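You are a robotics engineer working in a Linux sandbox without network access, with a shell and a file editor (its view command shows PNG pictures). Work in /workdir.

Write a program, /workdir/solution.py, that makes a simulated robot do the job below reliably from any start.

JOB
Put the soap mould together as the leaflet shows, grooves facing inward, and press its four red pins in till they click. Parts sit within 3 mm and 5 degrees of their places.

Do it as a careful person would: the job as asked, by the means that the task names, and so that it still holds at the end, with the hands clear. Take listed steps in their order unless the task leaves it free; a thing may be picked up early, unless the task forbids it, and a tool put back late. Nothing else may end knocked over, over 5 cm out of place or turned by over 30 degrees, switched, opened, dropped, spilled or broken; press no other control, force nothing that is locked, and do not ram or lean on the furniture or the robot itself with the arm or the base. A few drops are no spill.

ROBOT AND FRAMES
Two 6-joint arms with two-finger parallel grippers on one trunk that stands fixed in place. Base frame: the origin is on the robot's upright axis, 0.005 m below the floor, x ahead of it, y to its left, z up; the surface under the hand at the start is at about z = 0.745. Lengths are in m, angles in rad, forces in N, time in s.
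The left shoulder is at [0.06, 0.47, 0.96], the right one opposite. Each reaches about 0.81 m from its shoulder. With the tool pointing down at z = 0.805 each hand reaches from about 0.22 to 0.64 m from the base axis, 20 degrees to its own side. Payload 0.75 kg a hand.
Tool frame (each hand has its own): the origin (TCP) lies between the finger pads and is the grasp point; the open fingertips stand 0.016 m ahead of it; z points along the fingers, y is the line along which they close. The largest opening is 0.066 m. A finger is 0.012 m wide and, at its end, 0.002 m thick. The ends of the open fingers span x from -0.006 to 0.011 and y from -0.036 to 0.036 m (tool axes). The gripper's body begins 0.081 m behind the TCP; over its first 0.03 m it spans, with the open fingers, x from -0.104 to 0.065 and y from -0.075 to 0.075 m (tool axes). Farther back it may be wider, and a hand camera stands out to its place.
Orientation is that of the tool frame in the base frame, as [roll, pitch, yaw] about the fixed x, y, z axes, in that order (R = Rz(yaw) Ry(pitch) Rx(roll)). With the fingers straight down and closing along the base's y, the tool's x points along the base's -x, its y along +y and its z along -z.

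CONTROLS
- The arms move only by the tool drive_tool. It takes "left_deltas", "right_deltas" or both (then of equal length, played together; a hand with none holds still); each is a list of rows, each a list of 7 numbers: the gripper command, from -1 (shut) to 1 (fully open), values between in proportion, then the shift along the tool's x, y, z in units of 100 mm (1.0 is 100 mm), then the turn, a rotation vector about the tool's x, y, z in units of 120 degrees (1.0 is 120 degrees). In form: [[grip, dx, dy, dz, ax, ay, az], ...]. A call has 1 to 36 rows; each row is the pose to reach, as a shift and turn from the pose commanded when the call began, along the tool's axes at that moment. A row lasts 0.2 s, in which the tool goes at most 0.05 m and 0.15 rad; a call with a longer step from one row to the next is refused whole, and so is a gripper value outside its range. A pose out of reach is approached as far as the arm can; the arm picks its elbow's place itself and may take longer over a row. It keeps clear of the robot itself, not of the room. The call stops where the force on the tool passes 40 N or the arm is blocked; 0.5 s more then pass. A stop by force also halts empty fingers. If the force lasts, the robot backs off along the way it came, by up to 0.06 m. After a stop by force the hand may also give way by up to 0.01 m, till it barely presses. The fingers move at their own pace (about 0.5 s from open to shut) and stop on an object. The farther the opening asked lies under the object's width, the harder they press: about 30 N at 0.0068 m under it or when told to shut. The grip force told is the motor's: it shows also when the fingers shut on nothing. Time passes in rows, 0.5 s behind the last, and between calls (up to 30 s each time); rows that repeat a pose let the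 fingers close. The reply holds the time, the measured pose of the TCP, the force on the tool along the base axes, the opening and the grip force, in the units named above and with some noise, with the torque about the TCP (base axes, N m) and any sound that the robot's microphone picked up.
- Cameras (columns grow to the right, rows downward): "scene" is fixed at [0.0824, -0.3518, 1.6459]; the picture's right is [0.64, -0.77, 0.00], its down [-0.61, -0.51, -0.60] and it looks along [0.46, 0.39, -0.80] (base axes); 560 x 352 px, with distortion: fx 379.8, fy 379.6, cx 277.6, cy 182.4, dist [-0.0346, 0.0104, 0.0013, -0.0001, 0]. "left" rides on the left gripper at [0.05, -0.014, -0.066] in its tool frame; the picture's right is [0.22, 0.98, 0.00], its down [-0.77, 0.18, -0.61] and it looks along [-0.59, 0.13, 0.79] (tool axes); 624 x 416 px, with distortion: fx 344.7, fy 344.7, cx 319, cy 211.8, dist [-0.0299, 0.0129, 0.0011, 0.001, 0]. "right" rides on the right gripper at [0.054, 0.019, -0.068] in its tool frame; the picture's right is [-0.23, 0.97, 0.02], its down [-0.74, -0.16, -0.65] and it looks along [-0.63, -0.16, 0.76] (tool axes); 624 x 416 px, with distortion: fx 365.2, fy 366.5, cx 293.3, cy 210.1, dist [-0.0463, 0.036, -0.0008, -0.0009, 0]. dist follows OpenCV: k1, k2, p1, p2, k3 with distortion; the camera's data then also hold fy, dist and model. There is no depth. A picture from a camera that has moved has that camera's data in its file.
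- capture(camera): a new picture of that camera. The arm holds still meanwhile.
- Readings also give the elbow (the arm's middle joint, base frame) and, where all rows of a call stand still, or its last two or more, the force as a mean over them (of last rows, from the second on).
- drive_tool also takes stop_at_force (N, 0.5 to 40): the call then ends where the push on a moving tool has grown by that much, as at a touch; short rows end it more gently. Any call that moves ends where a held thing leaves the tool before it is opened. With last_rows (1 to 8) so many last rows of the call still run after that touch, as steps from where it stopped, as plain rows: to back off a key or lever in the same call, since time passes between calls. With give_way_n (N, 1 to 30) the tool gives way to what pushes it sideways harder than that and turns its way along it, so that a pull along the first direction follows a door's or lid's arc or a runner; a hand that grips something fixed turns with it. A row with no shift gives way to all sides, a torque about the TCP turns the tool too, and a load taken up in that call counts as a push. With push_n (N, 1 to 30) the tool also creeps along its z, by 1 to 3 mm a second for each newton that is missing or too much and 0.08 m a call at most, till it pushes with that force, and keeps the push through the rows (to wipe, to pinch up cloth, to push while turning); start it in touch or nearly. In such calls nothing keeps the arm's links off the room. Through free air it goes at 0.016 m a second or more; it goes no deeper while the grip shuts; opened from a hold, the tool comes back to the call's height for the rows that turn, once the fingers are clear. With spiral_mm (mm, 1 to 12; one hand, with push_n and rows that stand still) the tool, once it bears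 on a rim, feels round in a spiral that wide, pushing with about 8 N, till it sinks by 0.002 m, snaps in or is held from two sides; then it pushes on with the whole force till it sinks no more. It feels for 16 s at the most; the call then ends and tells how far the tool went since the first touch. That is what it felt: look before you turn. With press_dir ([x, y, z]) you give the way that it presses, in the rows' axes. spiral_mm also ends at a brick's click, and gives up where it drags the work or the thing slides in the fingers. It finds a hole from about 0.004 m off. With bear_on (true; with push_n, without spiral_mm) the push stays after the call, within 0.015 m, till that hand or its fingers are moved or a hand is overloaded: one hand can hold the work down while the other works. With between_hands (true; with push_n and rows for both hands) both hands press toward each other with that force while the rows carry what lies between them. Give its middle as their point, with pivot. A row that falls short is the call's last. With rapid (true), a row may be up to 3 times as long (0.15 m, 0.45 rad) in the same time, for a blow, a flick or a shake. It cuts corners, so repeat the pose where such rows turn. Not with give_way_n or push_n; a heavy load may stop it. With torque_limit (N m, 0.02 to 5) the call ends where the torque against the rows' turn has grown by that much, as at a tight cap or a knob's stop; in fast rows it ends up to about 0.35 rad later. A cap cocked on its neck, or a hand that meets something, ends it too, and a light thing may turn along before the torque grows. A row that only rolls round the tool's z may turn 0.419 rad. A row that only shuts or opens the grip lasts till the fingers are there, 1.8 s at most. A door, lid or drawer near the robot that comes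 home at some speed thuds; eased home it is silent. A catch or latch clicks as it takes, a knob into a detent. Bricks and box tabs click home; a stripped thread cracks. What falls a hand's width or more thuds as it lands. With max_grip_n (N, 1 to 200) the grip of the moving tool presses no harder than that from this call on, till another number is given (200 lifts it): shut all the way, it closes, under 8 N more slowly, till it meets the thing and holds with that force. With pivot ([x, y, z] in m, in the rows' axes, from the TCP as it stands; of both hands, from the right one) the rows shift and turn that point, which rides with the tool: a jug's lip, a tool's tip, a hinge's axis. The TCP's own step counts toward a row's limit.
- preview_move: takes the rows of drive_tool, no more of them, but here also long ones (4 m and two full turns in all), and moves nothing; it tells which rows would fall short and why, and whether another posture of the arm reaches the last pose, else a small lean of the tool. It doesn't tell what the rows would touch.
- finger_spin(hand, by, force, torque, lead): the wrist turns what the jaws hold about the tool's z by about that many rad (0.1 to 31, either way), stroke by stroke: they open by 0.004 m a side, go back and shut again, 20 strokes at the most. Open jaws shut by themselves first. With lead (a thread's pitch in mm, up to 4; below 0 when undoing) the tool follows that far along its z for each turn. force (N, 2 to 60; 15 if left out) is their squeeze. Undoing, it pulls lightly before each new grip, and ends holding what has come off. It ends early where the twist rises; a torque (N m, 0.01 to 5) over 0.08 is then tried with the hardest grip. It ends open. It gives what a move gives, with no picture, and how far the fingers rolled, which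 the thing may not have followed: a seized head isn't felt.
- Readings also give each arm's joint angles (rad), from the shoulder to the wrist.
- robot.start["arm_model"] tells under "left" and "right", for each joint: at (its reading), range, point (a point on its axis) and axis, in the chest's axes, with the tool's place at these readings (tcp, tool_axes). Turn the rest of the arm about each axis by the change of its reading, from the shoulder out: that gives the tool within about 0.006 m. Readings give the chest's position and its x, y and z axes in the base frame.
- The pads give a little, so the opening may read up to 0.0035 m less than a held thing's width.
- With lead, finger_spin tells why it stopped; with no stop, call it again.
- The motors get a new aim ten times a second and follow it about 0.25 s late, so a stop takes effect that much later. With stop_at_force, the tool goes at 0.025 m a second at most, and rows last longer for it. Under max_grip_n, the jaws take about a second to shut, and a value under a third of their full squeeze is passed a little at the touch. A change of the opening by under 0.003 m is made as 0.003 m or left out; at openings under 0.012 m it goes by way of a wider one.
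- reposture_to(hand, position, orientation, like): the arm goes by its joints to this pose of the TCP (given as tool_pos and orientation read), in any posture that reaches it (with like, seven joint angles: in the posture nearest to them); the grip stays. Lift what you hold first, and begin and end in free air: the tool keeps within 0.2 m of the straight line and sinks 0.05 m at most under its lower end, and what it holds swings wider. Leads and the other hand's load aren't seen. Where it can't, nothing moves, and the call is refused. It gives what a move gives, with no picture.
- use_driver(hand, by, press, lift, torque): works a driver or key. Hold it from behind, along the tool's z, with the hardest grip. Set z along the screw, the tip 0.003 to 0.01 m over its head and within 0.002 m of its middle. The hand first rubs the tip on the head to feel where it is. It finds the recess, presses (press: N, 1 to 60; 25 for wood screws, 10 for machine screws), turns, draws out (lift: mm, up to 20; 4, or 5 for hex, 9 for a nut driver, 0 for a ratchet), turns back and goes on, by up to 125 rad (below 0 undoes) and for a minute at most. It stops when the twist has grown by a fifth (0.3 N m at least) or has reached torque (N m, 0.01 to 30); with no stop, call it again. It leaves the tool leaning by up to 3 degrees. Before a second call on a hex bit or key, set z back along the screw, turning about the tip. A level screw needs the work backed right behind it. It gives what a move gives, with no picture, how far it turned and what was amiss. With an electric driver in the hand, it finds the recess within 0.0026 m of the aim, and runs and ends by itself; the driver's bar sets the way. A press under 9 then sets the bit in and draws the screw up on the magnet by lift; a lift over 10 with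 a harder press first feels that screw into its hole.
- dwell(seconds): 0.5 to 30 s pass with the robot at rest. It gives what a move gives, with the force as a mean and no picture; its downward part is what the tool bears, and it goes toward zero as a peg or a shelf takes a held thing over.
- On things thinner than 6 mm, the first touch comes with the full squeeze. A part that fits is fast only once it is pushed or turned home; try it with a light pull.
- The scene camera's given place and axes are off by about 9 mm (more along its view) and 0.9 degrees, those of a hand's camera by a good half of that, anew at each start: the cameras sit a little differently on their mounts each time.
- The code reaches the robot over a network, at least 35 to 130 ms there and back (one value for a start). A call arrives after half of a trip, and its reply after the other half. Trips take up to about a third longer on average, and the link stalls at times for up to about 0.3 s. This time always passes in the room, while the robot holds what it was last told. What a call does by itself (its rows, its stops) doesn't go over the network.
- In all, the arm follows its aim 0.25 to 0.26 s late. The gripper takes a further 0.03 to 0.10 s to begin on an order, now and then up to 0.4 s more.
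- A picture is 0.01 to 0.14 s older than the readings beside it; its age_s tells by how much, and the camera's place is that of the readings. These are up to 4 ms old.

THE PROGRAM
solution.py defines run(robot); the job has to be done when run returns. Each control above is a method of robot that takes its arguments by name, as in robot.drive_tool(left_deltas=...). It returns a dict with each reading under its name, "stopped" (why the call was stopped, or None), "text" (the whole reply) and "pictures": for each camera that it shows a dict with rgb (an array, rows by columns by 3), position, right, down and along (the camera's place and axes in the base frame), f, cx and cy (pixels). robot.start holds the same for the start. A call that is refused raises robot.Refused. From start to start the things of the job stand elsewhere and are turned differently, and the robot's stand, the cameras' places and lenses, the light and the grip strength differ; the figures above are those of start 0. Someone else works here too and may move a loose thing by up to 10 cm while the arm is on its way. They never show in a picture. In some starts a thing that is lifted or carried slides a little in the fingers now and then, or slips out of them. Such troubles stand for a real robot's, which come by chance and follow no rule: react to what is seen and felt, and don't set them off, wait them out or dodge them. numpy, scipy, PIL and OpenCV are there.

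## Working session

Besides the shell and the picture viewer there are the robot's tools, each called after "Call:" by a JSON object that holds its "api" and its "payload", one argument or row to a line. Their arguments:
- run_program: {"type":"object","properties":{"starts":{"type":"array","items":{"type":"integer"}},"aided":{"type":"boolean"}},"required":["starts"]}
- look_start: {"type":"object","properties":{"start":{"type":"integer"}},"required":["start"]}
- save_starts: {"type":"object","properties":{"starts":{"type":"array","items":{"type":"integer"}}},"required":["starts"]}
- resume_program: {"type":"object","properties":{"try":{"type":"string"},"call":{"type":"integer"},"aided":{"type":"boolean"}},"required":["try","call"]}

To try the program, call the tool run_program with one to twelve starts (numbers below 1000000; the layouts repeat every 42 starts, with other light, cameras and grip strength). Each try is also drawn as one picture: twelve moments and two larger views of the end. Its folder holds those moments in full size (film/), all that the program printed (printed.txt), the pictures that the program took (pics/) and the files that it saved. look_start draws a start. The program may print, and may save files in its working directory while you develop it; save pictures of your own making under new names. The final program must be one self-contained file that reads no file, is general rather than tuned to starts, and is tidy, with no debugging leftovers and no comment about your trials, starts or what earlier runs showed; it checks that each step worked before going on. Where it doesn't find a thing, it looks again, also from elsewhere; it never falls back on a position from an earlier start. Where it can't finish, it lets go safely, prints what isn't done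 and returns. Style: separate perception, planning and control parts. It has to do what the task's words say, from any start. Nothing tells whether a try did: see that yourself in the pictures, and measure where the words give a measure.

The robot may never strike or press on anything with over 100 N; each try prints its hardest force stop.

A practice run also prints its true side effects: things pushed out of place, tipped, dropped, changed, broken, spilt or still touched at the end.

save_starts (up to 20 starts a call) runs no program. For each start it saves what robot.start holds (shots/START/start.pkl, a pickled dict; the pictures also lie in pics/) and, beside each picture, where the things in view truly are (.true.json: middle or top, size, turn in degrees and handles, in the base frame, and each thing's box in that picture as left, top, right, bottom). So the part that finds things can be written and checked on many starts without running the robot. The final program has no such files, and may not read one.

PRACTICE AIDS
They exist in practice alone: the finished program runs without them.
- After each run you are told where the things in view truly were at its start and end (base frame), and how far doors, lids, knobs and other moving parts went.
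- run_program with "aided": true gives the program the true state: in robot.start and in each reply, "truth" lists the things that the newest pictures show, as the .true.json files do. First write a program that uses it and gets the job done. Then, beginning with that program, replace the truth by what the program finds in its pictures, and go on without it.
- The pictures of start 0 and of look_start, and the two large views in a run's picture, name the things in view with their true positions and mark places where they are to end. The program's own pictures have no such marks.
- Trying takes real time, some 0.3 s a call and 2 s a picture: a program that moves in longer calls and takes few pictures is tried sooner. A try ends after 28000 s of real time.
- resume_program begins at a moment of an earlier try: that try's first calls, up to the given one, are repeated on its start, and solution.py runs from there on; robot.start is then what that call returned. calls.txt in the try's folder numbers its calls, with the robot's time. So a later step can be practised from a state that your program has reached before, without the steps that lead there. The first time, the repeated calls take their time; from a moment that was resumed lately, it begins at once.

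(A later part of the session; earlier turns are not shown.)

```bash
cd /workdir && cat src/a_* src/b_* src/c_*
```

```text
"""Assembles the soap mould: long walls, short walls, pins, long dividers, short dividers.

Both arms are first calibrated on pictures of the mould's base. One hand then carries each part,
by way of the table or of the other hand where reach demands it, while the free hand's camera
watches it into its place.

Sections: geometry, models, perception, planning, control, and the job itself.
"""
import itertools
from dataclasses import dataclass

import cv2
import numpy as np
from scipy.optimize import least_squares
from scipy.spatial.transform import Rotation

MM = 1e-3
DEG = np.pi / 180
SIDES = ("left", "right")


class Setback(Exception):
    """A step did not work out; the caller may look again and retry."""


# ==================================================================================================
# Geometry: poses are 4 x 4 matrices; a twist is a shift and a rotation vector along the base axes
# ==================================================================================================

def frame(rotation=np.eye(3), position=(0, 0, 0)):
    rotation, position = np.asarray(rotation), np.asarray(position)
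    pose = np.zeros(np.broadcast_shapes(rotation.shape[:-2], position.shape[:-1]) + (4, 4))
    pose[..., :3, :3], pose[..., :3, 3], pose[..., 3, 3] = rotation, position, 1
    return pose


def shift(x=0.0, y=0.0, z=0.0):
    return frame(position=np.stack(np.broadcast_arrays(x, y, z), -1))


def turn(axis, angle):
    i, j = {"x": (1, 2), "y": (2, 0), "z": (0, 1)}[axis]
    pose = np.zeros(np.shape(angle) + (4, 4)) + np.eye(4)
    pose[..., i, i] = pose[..., j, j] = np.cos(angle)
    pose[..., j, i], pose[..., i, j] = np.sin(angle), -np.sin(angle)
    return pose


def inverse(pose):
    back = np.swapaxes(pose[..., :3, :3], -1, -2)
    return frame(back, -(back @ pose[..., :3, 3:])[..., 0])


def apply(pose, points):
    """Points (n x 3, or a single one) carried by a pose or by each of a stack of poses."""
    points = np.asarray(points, float)
    if points.ndim == 1:
        return pose[..., :3, :3] @ points + pose[..., :3, 3]
    return points @ np.swapaxes(pose[..., :3, :3], -1, -2) + pose[..., None, :3, 3]


def nudge(pose, twist):
    """The pose shifted, and turned about its own origin, by a twist."""
    twist = np.asarray(twist, float)
    spin = Rotation.from_rotvec(twist[..., 3:]).as_matrix()
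    return frame(spin @ pose[..., :3, :3], pose[..., :3, 3] + twist[..., :3])


def offset(pose, origin):
    """The twist that nudges origin to pose."""
    spin = Rotation.from_matrix(pose[..., :3, :3] @ np.swapaxes(origin[..., :3, :3], -1, -2))
    return np.concatenate([pose[..., :3, 3] - origin[..., :3, 3], spin.as_rotvec()], -1)


def length(vectors):
    return np.linalg.norm(vectors, axis=-1)


def unit(vectors):
    return vectors / (length(vectors)[..., None] + 1e-12)


def grid(*axes):
    """All combinations of the given values, one to a row."""
    return np.stack(np.meshgrid(*axes, indexing="ij"), -1).reshape(-1, len(axes))


def span(reach, step):
    """Evenly spaced values from -reach to reach, with 0 among them."""
    count = int(round(reach / step))
    return np.arange(-count, count + 1) * step


def yaw_of(pose):
    return np.arctan2(pose[..., 1, 0], pose[..., 0, 0])


def box_distance(points, low, high):
    """Signed distance of points from an axis-aligned box."""
    beyond = np.maximum(low - points, points - high)
    x, y, z = beyond[..., 0], beyond[..., 1], beyond[..., 2]
    outside = np.sqrt(np.maximum(x, 0) ** 2 + np.maximum(y, 0) ** 2 + np.maximum(z, 0) ** 2)
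    return outside + np.minimum(np.maximum(np.maximum(x, y), z), 0)


def box_entry(origin, rays, low, high):
    """How far rays go till they enter an axis-aligned box (inf if never), and the same per axis."""
    a, b = (low - origin) / rays, (high - origin) / rays
    near, far = np.minimum(a, b), np.maximum(a, b)
    enter = np.maximum(np.maximum(near[..., 0], near[..., 1]), near[..., 2])
    leave = np.minimum(np.minimum(far[..., 0], far[..., 1]), far[..., 2])
    return np.where((enter < leave) & (leave > 0), enter, np.inf), near
# ==================================================================================================
# Models: the arms and hands
# ==================================================================================================

SHOULDER = {"left": (0.06, 0.47, 0.96), "right": (0.06, -0.47, 0.96)}
UPPER_ARM, ELBOW_CRANK, FOREARM, WRIST_TO_TCP = 0.30585, 0.19595, 0.3, 0.1998
JOINT_LOW = np.array([-1.9, -1.0, 0.48, -2.4, 0.28, -2.97])  # well off the ends and singularities
JOINT_HIGH = np.array([1.9, 1.2, 2.6, 2.4, 2.12, 2.97])
REST = np.array([0, -0.4, 2.15, 0, 1.3, 0])  # a posture out of the way
PLATFORM = np.array([[-1, -1, 0], [0.16, 1, 0.84]])  # the box that carries the shoulders
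FINGERTIP = 0.016  # ahead of the TCP
FULL_OPENING, EMPTY_OPENING = 0.066, 0.0009

# Expected size of the errors that calibration finds: joint zeros, shoulder mount, camera mount.
ERROR_SPREAD = np.array([0.012] * 3 + [0.035] * 3 + [0.005, 0.005, 0.002, 0.004, 0.004]
                        + [0.005] * 3 + [0.005] * 3)

# Cross-sections of a finger: z, half width, inner face, outer face (from the edge of the opening).
FINGER = np.array([[16, 6, 0, 2.2], [0, 12, 1.2, 7.5], [-20, 20, 2.8, 14], [-42, 29, 4.5, 21],
                   [-55, 28, 5.5, 25], [-62, 20, 5.5, 25], [-73, 20, 5.5, 25]]) * MM
FINGER_BALLS = np.array([[0, 2, 10, 8], [0, 4, -1, 12], [0, 7, -15, 17], [-10, 11, -34, 18],
                         [10, 11, -34, 18], [0, 14, -58, 26]]) * MM
# Balls (x, y, z, radius) round the gripper's rail, its motor, the wrist and the spare camera.
HAND_BALLS = np.array(
    [[x, y, -85, 19] for x in (-14, 12) for y in (-62, -37, -12, 12, 37, 62)]
    + [[-14, 0, -116, 32], [0, 0, -155, 42], [0, 0, -200, 40], [-55, 0, -125, 18]]
    + [[x, y, z, 17] for x, z in ((-103, -112), (-82, -121)) for y in (-11, 11)]) * MM


def link_frames(joints):
    """The frames of the six joints and of the TCP, from the shoulder."""
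    q = np.moveaxis(np.asarray(joints), -1, 0)
    steps = (turn("z", q[0]), turn("y", q[1] + ELBOW_CRANK),
             shift(z=UPPER_ARM) @ turn("y", q[2] - ELBOW_CRANK), shift(z=FOREARM) @ turn("z", q[3]),
             turn("y", q[4]), turn("z", q[5]), shift(z=WRIST_TO_TCP))
    return list(itertools.accumulate(steps, np.matmul))


def solve_joints(tcp):
    """Elbow-up joint angles for TCP poses from the shoulder; the arm is straight where too short."""
    wrist = tcp[..., :3, 3] - WRIST_TO_TCP * tcp[..., :3, 2]
    x, y, z = np.moveaxis(wrist, -1, 0)
    cosine = (x * x + y * y + z * z - UPPER_ARM ** 2 - FOREARM ** 2) / (2 * UPPER_ARM * FOREARM)
    waist, bend = np.arctan2(y, x), np.arccos(np.clip(cosine, -1, 1))
    lean = (np.arctan2(np.hypot(x, y), z)
            - np.arctan2(FOREARM * np.sin(bend), UPPER_ARM + FOREARM * np.cos(bend)))
    rest = turn("y", -lean - bend) @ turn("z", -waist) @ tcp
    return np.stack([waist, lean - ELBOW_CRANK, bend + ELBOW_CRANK,
                     np.arctan2(rest[..., 1, 2], rest[..., 0, 2]),
                     np.arccos(np.clip(rest[..., 2, 2], -1, 1)),
                     np.arctan2(rest[..., 2, 1], -rest[..., 2, 0])], -1)


def joint_margin(joints):
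    """How far the tightest joint lies inside its working range."""
    return np.minimum(joints - JOINT_LOW, JOINT_HIGH - joints).min(-1)


def finger_points(opening, heights):
    """Points on the edges of the two fingers (2 x n x 3) at these heights along the tool's z."""
    half, inner, outer = (np.interp(-heights, -FINGER[:, 0], FINGER[:, k]) for k in (1, 2, 3))
    points = np.concatenate([np.c_[x, y + opening / 2, heights]
                             for x in (-half, half) for y in (inner, outer)])
    return np.array([points, points * [1, -1, 1]])


class Arm:
    """What is known of one arm: its calibration and its present posture."""

    def __init__(self, side, eye, picture):
        self.side, self.nominal_eye = side, eye
        self.picture = picture  # any one from its camera, for the lens's data
        self.joints = np.zeros(6)
        self.opening = FULL_OPENING
        self.load, self.hold = None, np.eye(4)  # the part in the hand, and its pose from the TCP
        self.set_errors(np.zeros(len(ERROR_SPREAD)))

    def set_errors(self, errors):
        self.errors = errors
        self.mount = nudge(shift(*SHOULDER[self.side]), np.r_[errors[6:11], 0])
        self.eye = nudge(self.nominal_eye, errors[11:])

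    def tool(self, joints=None):
        """Where the TCP truly is at these joint readings."""
        joints = self.joints if joints is None else joints
        return self.mount @ link_frames(joints + self.errors[:6])[-1]

    def camera(self, joints=None):
        return self.tool(joints) @ self.eye

    def solve(self, tool):
        return solve_joints(inverse(self.mount) @ tool) - self.errors[:6]

    def jacobian(self, point):
        """The twist (6 x 6, about a point) that each joint gives in the present posture."""
        links = self.mount @ np.array(link_frames(self.joints + self.errors[:6])[:6])
        axes = links[range(6), :3, [2, 1, 1, 2, 1, 2]]
        return np.c_[np.cross(axes, point - links[:, :3, 3]), axes].T

    def hand_balls(self, opening):
        """Balls (x, y, z, radius) round the hand, in the tool's frame; the fingers' come first."""
        fingers = FINGER_BALLS + [0, opening / 2, 0, 0]
        camera = np.r_[apply(self.eye, [0, 0, -0.012]), 0.016]
        return np.vstack([fingers, fingers * [1, -1, 1, 1], camera, HAND_BALLS])

    def clears(self, part, grasps):
        """For which grasps, given in the part's frame, the hand's body stays off the part."""
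        body = self.hand_balls(0)[2 * len(FINGER_BALLS):]
        return (part.distance(apply(part.pose @ grasps, body[:, :3])) - body[:, 3]).min(1) > 0.004

    def balls(self, joints=None, opening=None, loaded=False):
        """Centres and radii of coarse balls round the whole arm, in one posture or in many."""
        joints = self.joints if joints is None else joints
        hand = self.hand_balls(self.opening if opening is None else opening)
        if loaded and self.load:
            load = self.load.balls()
            hand = np.r_[hand, np.c_[apply(self.hold, load[:, :3]), load[:, 3]]]
        links = link_frames(joints + self.errors[:6])
        forearm = np.outer(np.linspace(0, 0.85 * FOREARM, 7), [0, 0, 1])
        centres = np.concatenate([apply(self.mount @ links[-1], hand[:, :3]),
                                  apply(self.mount @ links[2], forearm)], -2)
        return centres, np.r_[hand[:, 3], [0.045] * len(forearm)]
# ==================================================================================================
# Models: the kit. Measures are in mm; all of them scale together by a factor that is measured.
# A flat part has x along it, z up and its origin under its middle; a wall's grooves face +y.
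# A pin has its origin at its point and z toward its head.
# ==================================================================================================

BOARD, LINER = (287.4, 222.3, 16.75), (212.0, 148.6, 3.9)
CORNER_X, CORNER_Y = 114.0, 82.3  # the pins' holes
WALL_THICKNESS, WALL_HEIGHT = 15.3, 41.8
NOTCH_WIDTH, NOTCH_DEPTH = 17.15, 21.5
GROOVE_WIDTH, GROOVE_DEPTH = 4.4, 3.83
LONG_GROOVES, SHORT_GROOVES = (-64.5, -21.5, 21.5, 64.5), (-25.4, 25.4)
DIVIDER_THICKNESS, DIVIDER_HEIGHT, SLOT_WIDTH, SLOT_DEPTH = 3.0, 36.9, 3.6, 19.3
PIN_LENGTH, PIN_RADIUS, HEAD_LENGTH, HEAD_RADIUS = 70.0, 3.55, 18.3, 9.55
PIN_SLOPE = (HEAD_RADIUS - PIN_RADIUS) / (PIN_LENGTH - HEAD_LENGTH)  # of a pin that lies flat
HEAD_RIMS = ((9.2, 52.0, -90, 0), (9.55, 67.0, 0, 45), (6.6, 70.0, 45, 90))  # radius, z, facing below, above
BLOCK, HOLDER = (172.3, 34.3, 32.0), (176.3, 95.6, 18.6)
HOLDER_FLOOR = 8.8
LEAFLET, LEAFLET_LEAN = (460.0, 30.0, 350.0), 33 * DEG  # generous: it is only to be kept clear of

COLOURS = {"mat": (95, 140, 105), "wall": (230, 170, 105), "board": (185, 128, 90),
           "white": (235, 235, 232), "blue": (95, 160, 215), "red": (220, 50, 60),
           "steel": (190, 185, 180), "block": (125, 90, 70), "holder": (80, 60, 52),
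           "hole": (45, 30, 20)}
MATERIAL = {name: index for index, name in enumerate(COLOURS)}
UNPAINTED = -1


def edge_samples(points, tangents, weight, paint=UNPAINTED):
    """Rows of point, tangent, weight, and the material that is known to lie on the left."""
    rows = np.empty((len(points), 8))
    rows[:, :3], rows[:, 3:6], rows[:, 6], rows[:, 7] = points * MM, tangents, weight, paint
    return rows


def circle(count):
    """Radial and tangential unit vectors round the z axis."""
    spokes = turn("z", np.arange(count) * 2 * np.pi / count)
    return spokes[:, :3, 0], spokes[:, :3, 1]


class Shape:
    """A rigid shape: boxes that fill it, and sample points on its edges."""

    def __init__(self):
        self.boxes = np.empty((0, 2, 3))
        self.materials = np.empty(0, int)
        self.samples = np.empty((0, 8))

    def outline(self, eye):
        """The edge samples that may show from this point of view."""
        return self.samples

    def add_box(self, low, high, material):
        self.boxes = np.concatenate([self.boxes, np.array([[low, high]]) * MM])
        self.materials = np.append(self.materials, MATERIAL[material])
        self.low, self.high = self.boxes[:, 0].min(0), self.boxes[:, 1].max(0)

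    def add_edge(self, start, end, weight, trim):
        size, along = length(end - start), unit(end - start)
        trim = min(trim, size / 2)
        count = max(1, round((size - 2 * trim) / (1.2 if size < 6 else 2 if size < 20 else 4)))
        places = trim + (np.arange(count) + 0.5) / count * (size - 2 * trim)
        self.samples = np.r_[self.samples, edge_samples(start + np.outer(places, along), along, weight)]

    def add_holes(self, centres, radius):
        radial, tangent = circle(14)
        rims = [edge_samples(c + radius * radial, tangent, 1.5, MATERIAL["hole"]) for c in centres]
        self.samples = np.vstack([self.samples, *rims])
        return self

    def add_solid(self, size, material, cuts=(), floor=0.0, trim=1.0, top=1.0, foot=0.3, upright=1.0):
        """A block less some box-shaped cuts; top, foot and upright weigh its kinds of edges."""
        low = np.array([-size[0] / 2, -size[1] / 2, floor])
        bounds = np.clip(np.reshape([(low, low + size), *cuts], (-1, 3)), low, low + size)
        planes = [np.unique(column) for column in bounds.T]
        middles = np.stack(np.meshgrid(*[(p[1:] + p[:-1]) / 2 for p in planes], indexing="ij"), -1)
        filled = np.ones(middles.shape[:3], bool)
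        for cut_low, cut_high in cuts:
            filled &= ~((middles > cut_low) & (middles < cut_high)).all(-1)
        for i, layer in enumerate(filled):
            j, k = np.nonzero(layer)
            self.add_box((planes[0][i], planes[1][j.min()], planes[2][k.min()]),
                         (planes[0][i + 1], planes[1][j.max() + 1], planes[2][k.max() + 1]), material)
        for axis in range(3):
            cells = np.moveaxis(np.pad(filled, 1), axis, 2).astype(int)
            convex = cells[1:, 1:] + cells[:-1, 1:] + cells[1:, :-1] + cells[:-1, :-1] == 1
            ends = np.argwhere(np.diff(convex, axis=2))
            ends = np.insert(ends[:, :2], axis, ends[:, 2], axis=1)
            for start, end in np.stack([planes[k][ends[:, k]] for k in range(3)], -1).reshape(-1, 2, 3):
                weight = upright if axis == 2 else foot if start[2] == floor else top
                if weight:
                    self.add_edge(start, end, weight, trim)
        return self


class PinShape(Shape):
    """A round pin, whose outline depends on the point of view."""

    def __init__(self):
        super().__init__()
        neck, head = PIN_LENGTH - HEAD_LENGTH, 0.95 * HEAD_RADIUS
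        self.add_box((-PIN_RADIUS, -PIN_RADIUS, 0), (PIN_RADIUS, PIN_RADIUS, neck), "steel")
        self.add_box((-head, -head, neck), (head, head, PIN_LENGTH), "red")

    def outline(self, eye):
        eye, neck, up = eye / MM, PIN_LENGTH - HEAD_LENGTH, np.array([0, 0, 1.0])
        facing, rows = unit(eye * [1, 1, 0]), []
        for sign in (-1, 1):
            aside = sign * np.cross(up, facing)
            shaft = PIN_RADIUS * aside + np.outer(np.arange(6, neck - 1, 1.5), up)
            to_head, rays = (neck + HEAD_LENGTH / 2) * up - shaft, unit(eye - shaft)
            clear = length(np.cross(to_head, rays)) > 1.3 * HEAD_RADIUS
            rows.append(edge_samples(shaft[clear], sign * up, 0.7, MATERIAL["steel"]))
            flank = HEAD_RADIUS * aside + np.outer(np.arange(neck + 2, PIN_LENGTH - 3.5, 1.2), up)
            rows.append(edge_samples(flank, sign * up, 1.0, MATERIAL["red"]))
        radial, tangent = circle(40)
        for radius, height, *slopes in HEAD_RIMS:
            rim = radius * radial + height * up
            lower, upper = (((np.cos(slope) * radial + np.sin(slope) * up) * (eye - rim)).sum(1) > 0
                            for slope in np.radians(slopes))
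            shows = (lower != upper) & ((height > neck + 2) | (np.abs(radial @ facing) < 0.9))
            way = np.where(upper, 1, -1)[shows, None]
            rows.append(edge_samples(rim[shows], way * tangent[shows], 1.0, MATERIAL["red"]))
        return np.vstack(rows)


def wall_shape(size, corner, grooves, notch_up):
    cuts = [((x - GROOVE_WIDTH / 2, WALL_THICKNESS / 2 - GROOVE_DEPTH, -1),
             (x + GROOVE_WIDTH / 2, 99, 99)) for x in grooves]
    bottom, top = (WALL_HEIGHT - NOTCH_DEPTH, 99) if notch_up else (-1, NOTCH_DEPTH)
    cuts += [((x - NOTCH_WIDTH / 2, -99, bottom), (x + NOTCH_WIDTH / 2, 99, top))
             for x in (-corner, corner)]
    shape = Shape().add_solid((size, WALL_THICKNESS, WALL_HEIGHT), "wall", cuts)
    return shape.add_holes(grid((-corner, corner), [0], [bottom if notch_up else WALL_HEIGHT]), 4.3)


def divider_shape(size, material, slots, slots_up):
    bottom, top = (DIVIDER_HEIGHT - SLOT_DEPTH, 99) if slots_up else (-1, SLOT_DEPTH)
    cuts = [((x - SLOT_WIDTH / 2, -99, bottom), (x + SLOT_WIDTH / 2, 99, top)) for x in slots]
    return Shape().add_solid((size, DIVIDER_THICKNESS, DIVIDER_HEIGHT), material, cuts)


SHAPES = {
    "base": Shape().add_solid(BOARD, "board", trim=8, top=0.6, foot=0.25, upright=0)
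                   .add_solid(LINER, "white", floor=BOARD[2], trim=3, foot=0, upright=0)
                   .add_holes(grid((-CORNER_X, CORNER_X), (-CORNER_Y, CORNER_Y), [BOARD[2]]), 4.0),
    "long wall": wall_shape(270.0, CORNER_X, LONG_GROOVES, True),
    "short wall": wall_shape(206.5, CORNER_Y, SHORT_GROOVES, False),
    "long divider": divider_shape(218.2, "white", LONG_GROOVES, True),
    "short divider": divider_shape(154.9, "blue", SHORT_GROOVES, False),
    "pin": PinShape(),
    "block": Shape().add_solid(BLOCK, "block", trim=4, upright=0)
                    .add_holes(grid(LONG_GROOVES, [0], [BLOCK[2]]), 4.15),
    "holder": Shape().add_solid(HOLDER, "holder", trim=4, top=0.5, foot=0.15, upright=0),
    "leaflet": Shape().add_solid(LEAFLET, "white", top=0, foot=0, upright=0),
}


def seat(x, y, z, degrees=0):
    return shift(x * MM, y * MM, z * MM) @ turn("z", degrees * DEG)


# Where the parts belong on the base, in the leaflet's order. The base's +y points away from the robot.
SEATS = {
    "long wall": [seat(0, CORNER_Y, BOARD[2], 180), seat(0, -CORNER_Y, BOARD[2])],
    "short wall": [seat(CORNER_X, 0, BOARD[2], 90), seat(-CORNER_X, 0, BOARD[2], -90)],
    "pin": [seat(x, y, BOARD[2] + WALL_HEIGHT + HEAD_LENGTH - PIN_LENGTH)
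            for y in (CORNER_Y, -CORNER_Y) for x in (-CORNER_X, CORNER_X)],
    "long divider": [seat(0, y, BOARD[2] + LINER[2]) for y in SHORT_GROOVES[::-1]],
    "short divider": [seat(x, 0, BOARD[2] + LINER[2], 90) for x in LONG_GROOVES],
}
# The kinds of parts into which each kind has to fit.
MATES = {"long wall": (), "short wall": ("long wall",), "pin": ("short wall",),
         "long divider": ("short wall",), "short divider": ("long wall", "long divider")}
# How high over its seat each kind first meets them.
GATES = {"long wall": LINER[2], "short wall": WALL_HEIGHT, "pin": PIN_LENGTH - HEAD_LENGTH,
         "long divider": WALL_HEIGHT - LINER[2], "short divider": WALL_HEIGHT - LINER[2]}


class Part:
    """One thing on the table, where it is believed to be."""

    def __init__(self, kind, pose, scale):
        self.kind, self.pose, self.scale = kind, pose, scale
        self.seat = None  # its index in SEATS once it is in the mould
        self.checked = False  # whether it has been seen to sit there properly
        self.quality = 1.0  # of the fit by which it was found

    @property
    def shape(self):
        return SHAPES[self.kind]

    @property
    def size(self):
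        return (self.shape.high - self.shape.low) * self.scale

    @property
    def middle(self):
        return apply(self.pose, [0, 0, self.size[2] / 2])

    @property
    def marks(self):
        """The points, in its own frame, by which its place is judged: the leading ones, then its top."""
        x, _, z = self.size
        ends = [[0, 0, 0]] if self.kind == "pin" else [[-x / 2, 0, 0], [x / 2, 0, 0]]
        return np.array(ends + [[0, 0, z]])

    def balls(self):
        """Balls (x, y, z, radius) that roughly fill the part, in its own frame."""
        x, y, z = self.size
        if self.kind == "pin":
            shaft = [[0, 0, h, PIN_RADIUS] for h in range(3, 52, 8)]
            head = [0, 0, PIN_LENGTH - HEAD_LENGTH / 2, HEAD_RADIUS]
            return np.array(shaft + [head]) * MM * self.scale
        radius = min(y, z) / 2
        rows = [np.linspace(radius, side - radius, int((side - 2 * radius) / 0.014 + 1.9))
                for side in (x, y, z)]
        return grid(*rows, [radius]) - [x / 2, y / 2, 0, 0]

    def gap_to(self, other):
        balls = self.balls()
        return (other.distance(apply(self.pose, balls[:, :3])) - balls[:, 3]).min()

    def distance(self, points):
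        """Signed distance of points from the part, leaving out its notches and grooves."""
        local = apply(inverse(self.pose), points) / self.scale
        shape = self.shape
        boxes = shape.boxes if len(shape.boxes) <= 2 else [(shape.low, shape.high)]
        return np.minimum.reduce([box_distance(local, *box) for box in boxes]) * self.scale


class Bench:
    """The robot's arms, the table and the things on it."""

    def __init__(self, arms, table):
        self.arms, self.table = arms, table
        self.base, self.parts = None, []
        self.outline = None  # of the table's top
        self.setbacks, self.dice = 0, np.random.default_rng(0)

    def other(self, arm):
        return self.arms[arm is self.arms[0]]

    @property
    def mould(self):
        return [self.base] + [part for part in self.parts if part.seat is not None]

    @property
    def resting(self):
        return [part for part in self.parts if all(part is not arm.load for arm in self.arms)]

    @property
    def loose(self):
        return [part for part in self.resting if part.seat is None and part.kind not in ("base", "leaflet")]

    def whim(self, count):
        """Random costs, growing with the setbacks in a row, so that a plan that failed isn't repeated."""
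        return self.setbacks * self.dice.random(count)

    def inset(self, point):
        """How far a point lies inside the table's outline."""
        return cv2.pointPolygonTest(self.outline, (float(point[0]), float(point[1])), True)

    def seat_pose(self, kind, index):
        local = SEATS[kind][index]
        return self.base.pose @ frame(local[:3, :3], local[:3, 3] * self.base.scale)

    def misses(self, part):
        """How far a seated part's marks are off their places, along the seat's axes."""
        return apply(inverse(self.seat_pose(part.kind, part.seat)) @ part.pose, part.marks) - part.marks

    def berth(self, kind, index):
        """A seat's pose, moved with the parts that are there already and that it has to fit into."""
        seat, crossings, strays = self.seat_pose(kind, index), [], []
        for mate in self.mould:
            if mate.kind in MATES[kind]:
                home = self.seat_pose(mate.kind, mate.seat)
                along, across, _ = apply(inverse(home), seat[:3, 3])
                if kind != "pin" or abs(across) < 0.01:
                    crossing = [along, 0, 0.8 * mate.size[2]]
                    crossings.append((apply(home, crossing) - seat[:3, 3]) * [1, 1, 0])
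                    strays.append(apply(mate.pose, crossing) - apply(home, crossing))
        if not strays:
            return seat
        yaw = np.cross(crossings, strays)[:, 2].sum() / (np.square(crossings).sum() + 1e-4)
        return nudge(seat, np.r_[np.mean(strays, 0)[:2], 0, 0, 0, yaw])

    def clearance(self, centres, radii, ignore=(), table=True):
        """How far each set of balls stays from the furniture and the resting things."""
        gaps = np.minimum(centres[..., 2] - self.table if table else 1.0, box_distance(centres, *PLATFORM))
        for part in self.resting:
            if part not in ignore:
                corners = apply(part.pose, grid(*zip(part.shape.low, part.shape.high)) * part.scale)
                low, high = corners.min(0) - 0.08, corners.max(0) + 0.08
                near = (centres[..., 2] < high[2]) & (centres[..., 0] > low[0])
                near &= (centres[..., 1] > low[1]) & (centres[..., 1] < high[1])
                gaps[near] = np.minimum(gaps[near], part.distance(centres[near]))
        return (gaps - radii).min(-1)
```

```bash
cd /workdir && cat src/d_* src/f_*
```

```text
# ==================================================================================================
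# Perception: fitting the models' edges to pictures
# ==================================================================================================

# Log colour to brightness, red against green, and yellow against blue.
OPPONENT = np.array([[1 / 3, 1 / 3, 1 / 3], [1.2, -1.2, 0], [0.5, 0.5, -1]], np.float32)
# Passes of a fit: how many pixels to search across each edge, and the shrinking match widths.
FINE = ((5, (2, 1.5, 1)), (3, (1, 0.8, 0.8)))
WIDE = ((12, (6, 5, 4, 3, 2)),) + FINE
CAMERA_SLACK = (0.6 * MM, 0.002)  # how far a calibrated camera may be from where it is reckoned

# How materials look: where each of the three tones, taken against the mat, fades in and out.
LOOKS = {"mat": ((-1.0, -0.6, 0.4, 0.7), (-0.7, -0.5, -0.16, -0.08), (-0.25, -0.15, 0.15, 0.3)),
         "wall": ((-0.4, 0.5, 8, 9), (-0.04, 0.05, 0.65, 0.85), (0.12, 0.25, 8, 9)),
         "white": ((-0.2, 0.7, 8, 9), (-0.2, -0.1, 0.12, 0.22), (-0.2, -0.1, 0.12, 0.22)),
         "blue": ((-0.8, 0.5, 8, 9), (-9, -8, -0.15, -0.05), (-9, -8, -0.17, -0.08)),
         "block": ((-9, -8, 0.6, 0.9), (0.0, 0.1, 0.65, 0.85), (-0.1, 0.05, 0.6, 0.8)),
         "red": ((-1.6, -1.0, 8, 9), (0.55, 0.85, 8, 9), (-9, -8, 1.5, 2.0))}


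def tone(rgb):
    return np.log(np.asarray(rgb, np.float32) + 12) @ OPPONENT.T


TONES = tone(list(COLOURS.values()))


def spread(position, angle):
    """Covariance of a twist that is equally unsure in all directions."""
    return np.diag([position ** 2] * 3 + [angle ** 2] * 3)


def flat_spread(position, yaw, height=0.05 * MM, tilt=1e-4):
    """Covariance of the twist of a thing that stands on a level surface."""
    return np.diag(np.square([position, position, height, tilt, tilt, yaw]))


def camera_pose(picture):
    axes = np.array([picture["right"], picture["down"], picture["along"]]).T
    return frame(Rotation.from_matrix(axes).as_matrix(), picture["position"])


class View:
    """A picture with its camera's pose and a mask of where the robot hides the table."""

    def __init__(self, picture, arms, arm=None):
        self.rgb = np.ascontiguousarray(picture["rgb"], np.uint8)
        self.focal = np.array([picture["f"], picture.get("fy", picture["f"])])
        self.centre = np.array([picture["cx"], picture["cy"]])
        self.distortion = np.array(picture.get("dist", np.zeros(5)))
        self.arm, self.reckoned = arm, camera_pose(picture)
        self.postures = {each: (each.joints, each.opening) for each in arms}
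        self.reckon()

    @property
    def joints(self):
        return self.postures[self.arm][0]

    def reckon(self):
        """Works out the camera's pose and the mask from the arms' present calibration."""
        self.pose = self.reckoned = self.arm.camera(self.joints) if self.arm else self.reckoned
        self.hidden = np.zeros(self.rgb.shape[:2], np.uint8)
        for arm, posture in self.postures.items():
            self.hide(arm, *posture)
        self.hidden = cv2.dilate(self.hidden, np.ones((7, 7), np.uint8))
        self.hidden[:2] = self.hidden[-2:] = self.hidden[:, :2] = self.hidden[:, -2:] = 1

    def hide(self, arm, joints, opening):
        tool, heights = arm.tool(joints), np.linspace(FINGER[0, 0], FINGER[-1, 0], 16)
        for finger in finger_points(opening, heights):
            pixels, depth = self.project(apply(tool, finger).reshape(4, -1, 3))
            for k in range(len(heights) - 1):
                corners = pixels[:, k:k + 2][depth[:, k:k + 2] > 0.004]
                if len(corners) > 2:
                    hull = cv2.convexHull(np.round(corners).astype(np.int32))
                    cv2.fillConvexPoly(self.hidden, hull, 1)
                    cv2.polylines(self.hidden, [hull], True, 1, 7 if arm is self.arm else 1)
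        if arm is not self.arm:
            centres, radii = arm.balls(joints, opening)
            body = apply(inverse(tool), centres)[:, 2] < -0.065
            for pixel, depth, radius in zip(*self.project(centres[body]), radii[body]):
                if depth > radius:
                    size = 1.1 * radius * self.focal[0] / depth
                    cv2.circle(self.hidden, (int(pixel[0]), int(pixel[1])), int(size), 1, -1)

    def pixels(self, local):
        """Where points given in the camera's frame fall in the picture."""
        depth = np.maximum(local[..., 2], 1e-3)
        x, y = local[..., 0] / depth, local[..., 1] / depth
        k1, k2, p1, p2, k3 = self.distortion
        r = np.minimum(x * x + y * y, 1.8)
        gain, near = 1 + r * (k1 + r * (k2 + r * k3)), r < 1.8
        bent = np.stack([x * gain + near * (2 * p1 * x * y + p2 * (r + 2 * x * x)),
                         y * gain + near * (p1 * (r + 2 * y * y) + 2 * p2 * x * y)], -1)
        return bent * self.focal + self.centre

    def project(self, points):
        local = (points - self.pose[:3, 3]) @ self.pose[:3, :3]
        return self.pixels(local), local[..., 2]

    def shows(self, pixels):
        rows, columns = self.hidden.shape
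        u = np.clip(pixels[..., 0] + 0.5, 0, columns - 1).astype(int)
        v = np.clip(pixels[..., 1] + 0.5, 0, rows - 1).astype(int)
        return self.hidden[v, u] == 0

    def colours(self, pixels):
        return cv2.remap(self.rgb, pixels.astype(np.float32), None, cv2.INTER_LINEAR,
                         borderMode=cv2.BORDER_REPLICATE).astype(np.float32)

    def likeness(self, material):
        """How much each pixel looks like a material, from 0 to 1."""
        tones = tone(cv2.GaussianBlur(self.rgb, (3, 3), 0.6))
        green = tones[::4, ::4][(tones[::4, ::4, 1] < -0.1) & (self.hidden[::4, ::4] == 0)]
        tones -= (np.median(green, 0) if len(green) > 200 else TONES[MATERIAL["mat"]]) * [1, 0, 0.6]
        fades = [np.interp(tones[..., k], bounds, (0, 1, 1, 0)) for k, bounds in enumerate(LOOKS[material])]
        return np.prod(fades, 0, np.float32)


def cast_rays(eye, rays, parts):
    """How far each ray goes till it meets a part, and the tone expected there."""
    reach, tones = np.full(len(rays), np.inf), np.tile(TONES[MATERIAL["mat"]], (len(rays), 1))
    for part in parts:
        shape, axes = part.shape, part.pose[:3, :3]
        origin, local = (eye - part.pose[:3, 3]) @ axes / part.scale, rays @ axes / part.scale + 1e-12
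        near = np.nonzero(box_entry(origin, local, shape.low, shape.high)[0] < reach)[0]
        if not len(near):
            continue
        entry, by_axis = box_entry(origin, local[near, None], shape.boxes[:, 0], shape.boxes[:, 1])
        first = np.nonzero(entry.min(1) < reach[near])[0]
        box, hit = entry[first].argmin(1), near[first]
        reach[hit], axis = entry[first, box], by_axis[first, box].argmax(1)
        level = origin[axis] + local[hit, axis] * reach[hit]
        recessed = (level > shape.low[axis] + 1e-4) & (level < shape.high[axis] - 1e-4)
        tones[hit] = TONES[shape.materials[box]]
        tones[hit, 0] -= (np.abs(axes[2, axis]) < 0.6) * (0.5 + 0.35 * recessed)
    return reach, tones


class Trace:
    """A part's visible edge samples in one view, with the picture's edges found across them."""

    def __init__(self, view, part, scene, radius):
        self.view, self.part, self.radius = view, part, radius
        eye = view.pose[:3, 3]
        blockers = [p for p in scene if p is not part] + ([] if part.kind == "pin" else [part])
        rows = part.shape.outline(apply(inverse(part.pose), eye) / part.scale)
        points = apply(part.pose, rows[:, :3] * part.scale)
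        pixels, depth = view.project(points)
        tangents, rays = rows[:, 3:6] @ part.pose[:3, :3].T, unit(points - eye)
        across = np.cross(tangents, rays)
        keep = np.nonzero(view.shows(pixels) & (depth > 0.02) & (length(across) > 0.25))[0]
        if len(keep):
            keep = keep[cast_rays(eye, rays[keep], blockers)[0] > length(points[keep] - eye) - 0.6 * MM]
        self.count = len(keep)
        if not self.count:
            return
        rows, points, rays, across = rows[keep], points[keep], rays[keep], across[keep]
        aside = unit(across) * 1.5 / view.focal[0]
        left, right = np.split(cast_rays(eye, np.r_[rays + aside, rays - aside], blockers)[1], 2)
        paint = rows[:, 7].astype(int)
        left[paint != UNPAINTED] = TONES[paint[paint != UNPAINTED]]
        self.local, self.origin = rows[:, :3], pixels[keep]
        self.weight = rows[:, 6] * length(across) * (length(left - right) > 0.05)
        along = unit(view.project(points + 1e-4 * tangents[keep])[0] - self.origin)
        self.normal = np.c_[along[:, 1], -along[:, 0]]
        self.find_edges(along, unit(left - right), paint == MATERIAL["steel"])

    def find_edges(self, along, expected, mirroring):
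        """Rates colour steps across each sample by how well they agree with the expected step."""
        steps = span(self.radius + 2, 0.5)
        line = self.origin[:, None] + self.normal[:, None] * steps[:, None]
        profile = sum(self.view.colours(line + k * along[:, None]) for k in (-0.8, 0, 0.8)) / 3
        after, before = (profile[:, 4:] + profile[:, 3:-1]) / 2, (profile[:, :-4] + profile[:, 1:-3]) / 2
        change = (2 * (after - before) / (after + before + 24)) @ OPPONENT.T
        size = length(change) + 1e-6
        agreement = np.clip((np.einsum("ntc,nc->nt", change, expected) / size - 0.1) / 0.6, 0, 1)
        agreement[mirroring] = np.maximum(agreement[mirroring], 0.4)
        response = agreement * size ** 2 / (size ** 2 + 0.01) * self.view.shows(line[:, 2:-2])
        self.response = response[:, 1:-1]
        slope = length(after - before)
        a, b, c = slope[:, :-2], slope[:, 1:-1], slope[:, 2:]
        peak = (b > a) & (b >= c)
        place = np.where(peak, steps[3:-3] + 0.25 * (a - c) / np.minimum(a - 2 * b + c, -1e-6), 999)
        best = np.argsort(-self.response * peak, axis=1)[:, :4]
        self.strength = np.take_along_axis(self.response * peak, best, 1)
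        self.place = np.take_along_axis(place, best, 1)

    def match(self, width):
        """Pairs each sample with an edge; gives the misses in pixels and how much each counts."""
        view = self.view
        self.points = apply(self.part.pose, self.local * self.part.scale)
        pixels, depth = view.project(self.points)
        misses = ((pixels - self.origin) * self.normal).sum(1)[:, None] - self.place
        belief = self.strength * np.exp(-0.5 * np.minimum((misses / width) ** 2, 60))
        best = np.arange(self.count), belief.argmax(1)
        slant = (self.points - view.pose[:3, 3]) @ view.pose[:3, :2] / depth[:, None]
        pull = np.c_[self.normal, -(self.normal * slant).sum(1)] * (view.focal[0] / depth)[:, None]
        self.pull = pull @ view.pose[:3, :3].T
        return misses[best], self.weight * belief[best] ** 2 / (belief.sum(1) + 0.05)

    def slopes(self, pivot):
        """How the last misses change when the part moves by a twist about the pivot."""
        return np.c_[self.pull, np.cross(self.points - pivot, self.pull)]


def trace_all(views, parts, scene, radius):
    traces = (Trace(view, part, scene, radius) for view in views for part in parts)
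    return [trace for trace in traces if trace.count]


@dataclass
class Fit:
    """How well the pictures bear out a fit."""
    traces: list
    information: np.ndarray  # from the pictures alone, on the twists of the groups, then the views

    def evidence(self, *parts, width=1.0):
        """The weight of the edge samples that were found, and of all that should show."""
        traces = [t for t in self.traces if not parts or t.part in parts]
        return sum(t.match(width)[1].sum() for t in traces), sum(t.weight.sum() for t in traces)

    def quality(self, *parts):
        found, expected = self.evidence(*parts)
        return found / (expected + 15)


def fit(views, scene, groups=(), fixed=(), passes=FINE, slack=CAMERA_SLACK):
    """Adjusts the views' poses and those of some groups of parts until the edges agree.

    A group is a list of parts that move as one, with the covariance of its first part's twist.
    The fixed parts only serve to place the cameras; the scene's parts may hide others.
    """
    slot = {part: k for k, (parts, _) in enumerate(groups) for part in parts}
    movers = [parts[0] for parts, _ in groups] + list(views)
    homes = [parts[0].pose for parts, _ in groups] + [view.reckoned for view in views]
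    priors = np.linalg.inv([covariance for _, covariance in groups] + [spread(*slack)] * len(views))
    blocks = np.arange(6 * len(movers)).reshape(-1, 6)
    for radius, widths in passes:
        traces = trace_all(views, [*slot, *fixed], scene, radius)
        for width in widths:
            normal, push = np.zeros((blocks.size, blocks.size)), np.zeros(blocks.size)
            for trace in traces:
                miss, weight = trace.match(width)
                slopes, block = -trace.slopes(trace.view.pose[:3, 3]), blocks[movers.index(trace.view)]
                if trace.part in slot:
                    k = slot[trace.part]
                    slopes, block = np.c_[slopes, trace.slopes(movers[k].pose[:3, 3])], np.r_[block, blocks[k]]
                weighted = slopes.T * weight / width ** 2
                normal[np.ix_(block, block)] += weighted @ slopes
                push[block] -= weighted @ miss
            information = normal.copy()
            strays = offset(np.array([mover.pose for mover in movers]), np.array(homes))
            for block, prior, stray in zip(blocks, priors, strays):
                normal[np.ix_(block, block)] += prior
                push[block] -= prior @ stray
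            twists = np.linalg.solve(normal, push).reshape(-1, 6)
            for (parts, _), twist in zip(groups, twists):
                move_together(parts, nudge(parts[0].pose, twist))
            for view, twist in zip(views, twists[len(groups):]):
                view.pose = nudge(view.pose, twist)
    return Fit(traces, information)


def move_together(parts, pose):
    """Gives the first part this pose, and carries the others along."""
    motion = pose @ inverse(parts[0].pose)
    for part in parts[1:]:
        part.pose = motion @ part.pose
    parts[0].pose = pose


def best_twist(views, parts, scene, twists, pivot, radius, blur=2):
    """Of many small twists of some parts about a pivot, the one that lays most edges on edges."""
    traces = trace_all(views, parts, scene, radius)
    if not traces:
        return np.zeros(6)
    for trace in traces:
        trace.match(1.0)
    slopes = np.concatenate([trace.slopes(pivot) for trace in traces])
    response = np.concatenate([trace.response * trace.weight[:, None] for trace in traces])
    stride = 1 + len(slopes) * len(twists) // 4_000_000
    slopes, response = slopes[::stride], response[::stride].astype(np.float32)
    response = cv2.GaussianBlur(cv2.dilate(response, np.ones((1, 2 * blur + 1))), (4 * blur + 1, 1), blur)
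    response[:, [0, -1]] = 0
    column = np.clip(2 * (twists @ slopes.T + radius) + 0.5, 0, response.shape[1] - 1).astype(np.int16)
    modesty = 1 - 0.08 * length(twists / (np.abs(twists).max(0) + 1e-3))
    return twists[(response[np.arange(len(slopes)), column].sum(1) * modesty).argmax()]
# ==================================================================================================
# Perception: keeping track of the loose parts, the mould and the hands' loads
# ==================================================================================================

POOR, GOOD = 0.3, 0.45  # qualities of a fit


def hold_basis(tool, part):
    """Turns twists about the fingertips, along the tool's axes, into twists of a held part."""
    axes, lever = tool[:3, :3], part.pose[:3, 3] - apply(tool, [0, 0, 0.01])
    return np.block([[axes, np.cross(axes.T, lever).T], [np.zeros((3, 3)), axes]])


def hold_spread(tool, part, looseness=1.0):
    """How unsure a held part's pose is: mostly along the pads, and a little by the arm's readings."""
    basis = hold_basis(tool, part) * looseness * [0.003, 0.0005, 0.003, 0.02, 0.06, 0.012]
    return basis @ basis.T + spread(0.3 * MM, 0.0015)


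def pad_twists(tool, part, along, deep, pitch):
    """Twists of a part between the pads: all combinations of some steps along x and z and round y."""
    return grid(along, [0], deep, [0], pitch, [0]) @ hold_basis(tool, part).T


def slide_along(views, bench, part, covariance):
    """Moves a bar to where it fits best along its length, which its long edges alone don't tell."""
    pose, finds = part.pose, []
    twists = np.outer(span(0.009, 0.001), np.r_[pose[:3, 0], 0, 0, 0])
    for slide in span(0.045, 0.015):
        part.pose = pose @ shift(slide)
        finds.append((try_pose(views, [part], bench.parts, covariance, twists) - abs(slide), part.pose))
    part.pose = max(finds, key=lambda find: find[0])[1]
    note("  slide", np.array([q for q, _ in finds]) * 100, length(part.pose[:3, 3] - pose[:3, 3]) / MM)  #DBG


def find_load(views, bench, arm, carried=False):
    """Searches for how the load lies between the fingers, first near where it was, then widely."""
    part, tool = arm.load, arm.tool()

    def attempt(x, z, pitch):
        part.pose = tool @ shift(x, 0, z + 0.01) @ turn("y", pitch) @ shift(z=-0.01) @ arm.hold
        twists = pad_twists(tool, part, span(0.007, 0.001), span(0.007, 0.001), span(0.09, 0.01))
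        return try_pose(views, [part], bench.parts, hold_spread(tool, part), twists), part.pose

    quality, pose = attempt(0, 0, 0)
    first = quality  #DBG
    slips = grid(span(0.024, 0.012), (0, 0.012, -0.012), span(0.48, 0.16))
    for slip in slips[np.argsort(length(slips * [1, 1, 0.06]))[1:]]:
        if quality > GOOD:
            break
        found = attempt(*slip)
        if found[0] > quality + 0.06:
            quality, pose = found
    note(" load", first, quality, offset(inverse(tool) @ pose @ inverse(arm.hold), np.eye(4)) * 1e3, arm.opening / MM)  #DBG
    if quality > POOR:
        part.pose = pose
        if carried and part.kind != "pin":
            slide_along(views, bench, part, hold_spread(tool, part))
        arm.hold = inverse(tool) @ part.pose
    part.pose = tool @ arm.hold
    return quality > POOR


def follow(views, bench, parts, reach=0.008):
    """Looks for some resting parts near where they were; leaves them there if the fit is poor."""
    before = parts[0].pose
    twists = sliding_twists(before, span(reach, reach / 6), span(reach, reach / 8), span(6 * reach, reach))
    quality = try_pose(views, parts, bench.parts, part_spread(parts[0]), twists)
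    note("  follow", parts[0].kind, len(parts), quality, offset(parts[0].pose, before) * 1e3)  #DBG
    if quality < POOR:
        move_together(parts, before)
    return quality > POOR


def belied(views, bench, parts):
    """Whether some parts should show well in the views, but don't."""
    found, expected = Fit(trace_all(views, parts, bench.parts, 4), None).evidence(width=2.0)
    return expected > 40 and found < POOR * expected


def track_part(views, bench, part):
    """Fits a loose part and its neighbours anew; tells whether it is still about where it was."""
    others, before = [other for other in bench.loose if other is not part], part.middle
    for holder in others:
        if holder.kind == "holder" and part.gap_to(holder) < -0.002:
            follow(views, bench, [part] + [other for other in others if other.gap_to(holder) < -0.002])
    for other in others:
        if part.gap_to(other) < 0.04:
            follow(views, bench, [other], 0.003)
    found = follow(views, bench, [part])
    if found and part.kind != "pin":
        slide_along(views, bench, part, part_spread(part))
    keep("part", views, part, bench.parts)  #DBG
    return found and length(part.middle - before) < 0.02


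def find_mould(views, bench):
    """Finds the mould anew, wherever it may have been moved; tells whether that worked."""
    mould, rough, finds = bench.mould, find_base(views, bench.table), []
    for pose in [bench.base.pose] + ([rough.pose] if rough else []):
        move_together(mould, pose)
        twists = sliding_twists(pose, span(0.016, 0.002), span(0.016, 0.002), span(0.07, 0.01))
        finds.append((try_pose(views, mould, bench.parts, flat_spread(0.004, 0.02), twists), bench.base.pose))
    quality, pose = max(finds, key=lambda find: find[0])
    move_together(mould, pose)
    note("mould", quality, pose[:3, 3] / MM, yaw_of(pose) / DEG)  #DBG
    return quality > POOR


def track_mould(views, bench, arm=None):
    """Fits the mould as a whole, then part by part together with an arm's load."""
    mould, pinned = bench.mould, sum(part.kind == "pin" for part in bench.mould) > 1
    before = bench.base.pose  #DBG
    for part in mould[1:]:
        if pinned and part.checked:
            part.pose = bench.seat_pose(part.kind, part.seat)
    if belied(views, bench, mould) and not follow(views, bench, mould):
        raise Setback("the mould is not where it was")
    fit(views, bench.parts, [(mould, flat_spread(0.4 * MM, 0.002))])
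    groups = [([arm.load], hold_spread(arm.tool(), arm.load, 0.3))] if arm else []
    for part in mould[1:]:
        if part.checked and not pinned and belied(views, bench, [part]):
            follow(views, bench, [part])
        play = flat_spread(0.15 * MM, 0.0015) if pinned else flat_spread(0.3 * MM, 0.003)
        groups.append(([part], play if part.checked else spread(0.001, 0.01)))
    result = fit(views, bench.parts, groups, [bench.base])
    note("  mould", result.quality(*mould), offset(bench.base.pose, before)[[0, 1, 5]] * 1e3, *[bench.misses(p)[:2, :2] / MM for p in mould if "wall" in p.kind])  #DBG
    if arm:
        arm.hold = inverse(arm.tool()) @ arm.load.pose
    return result
```

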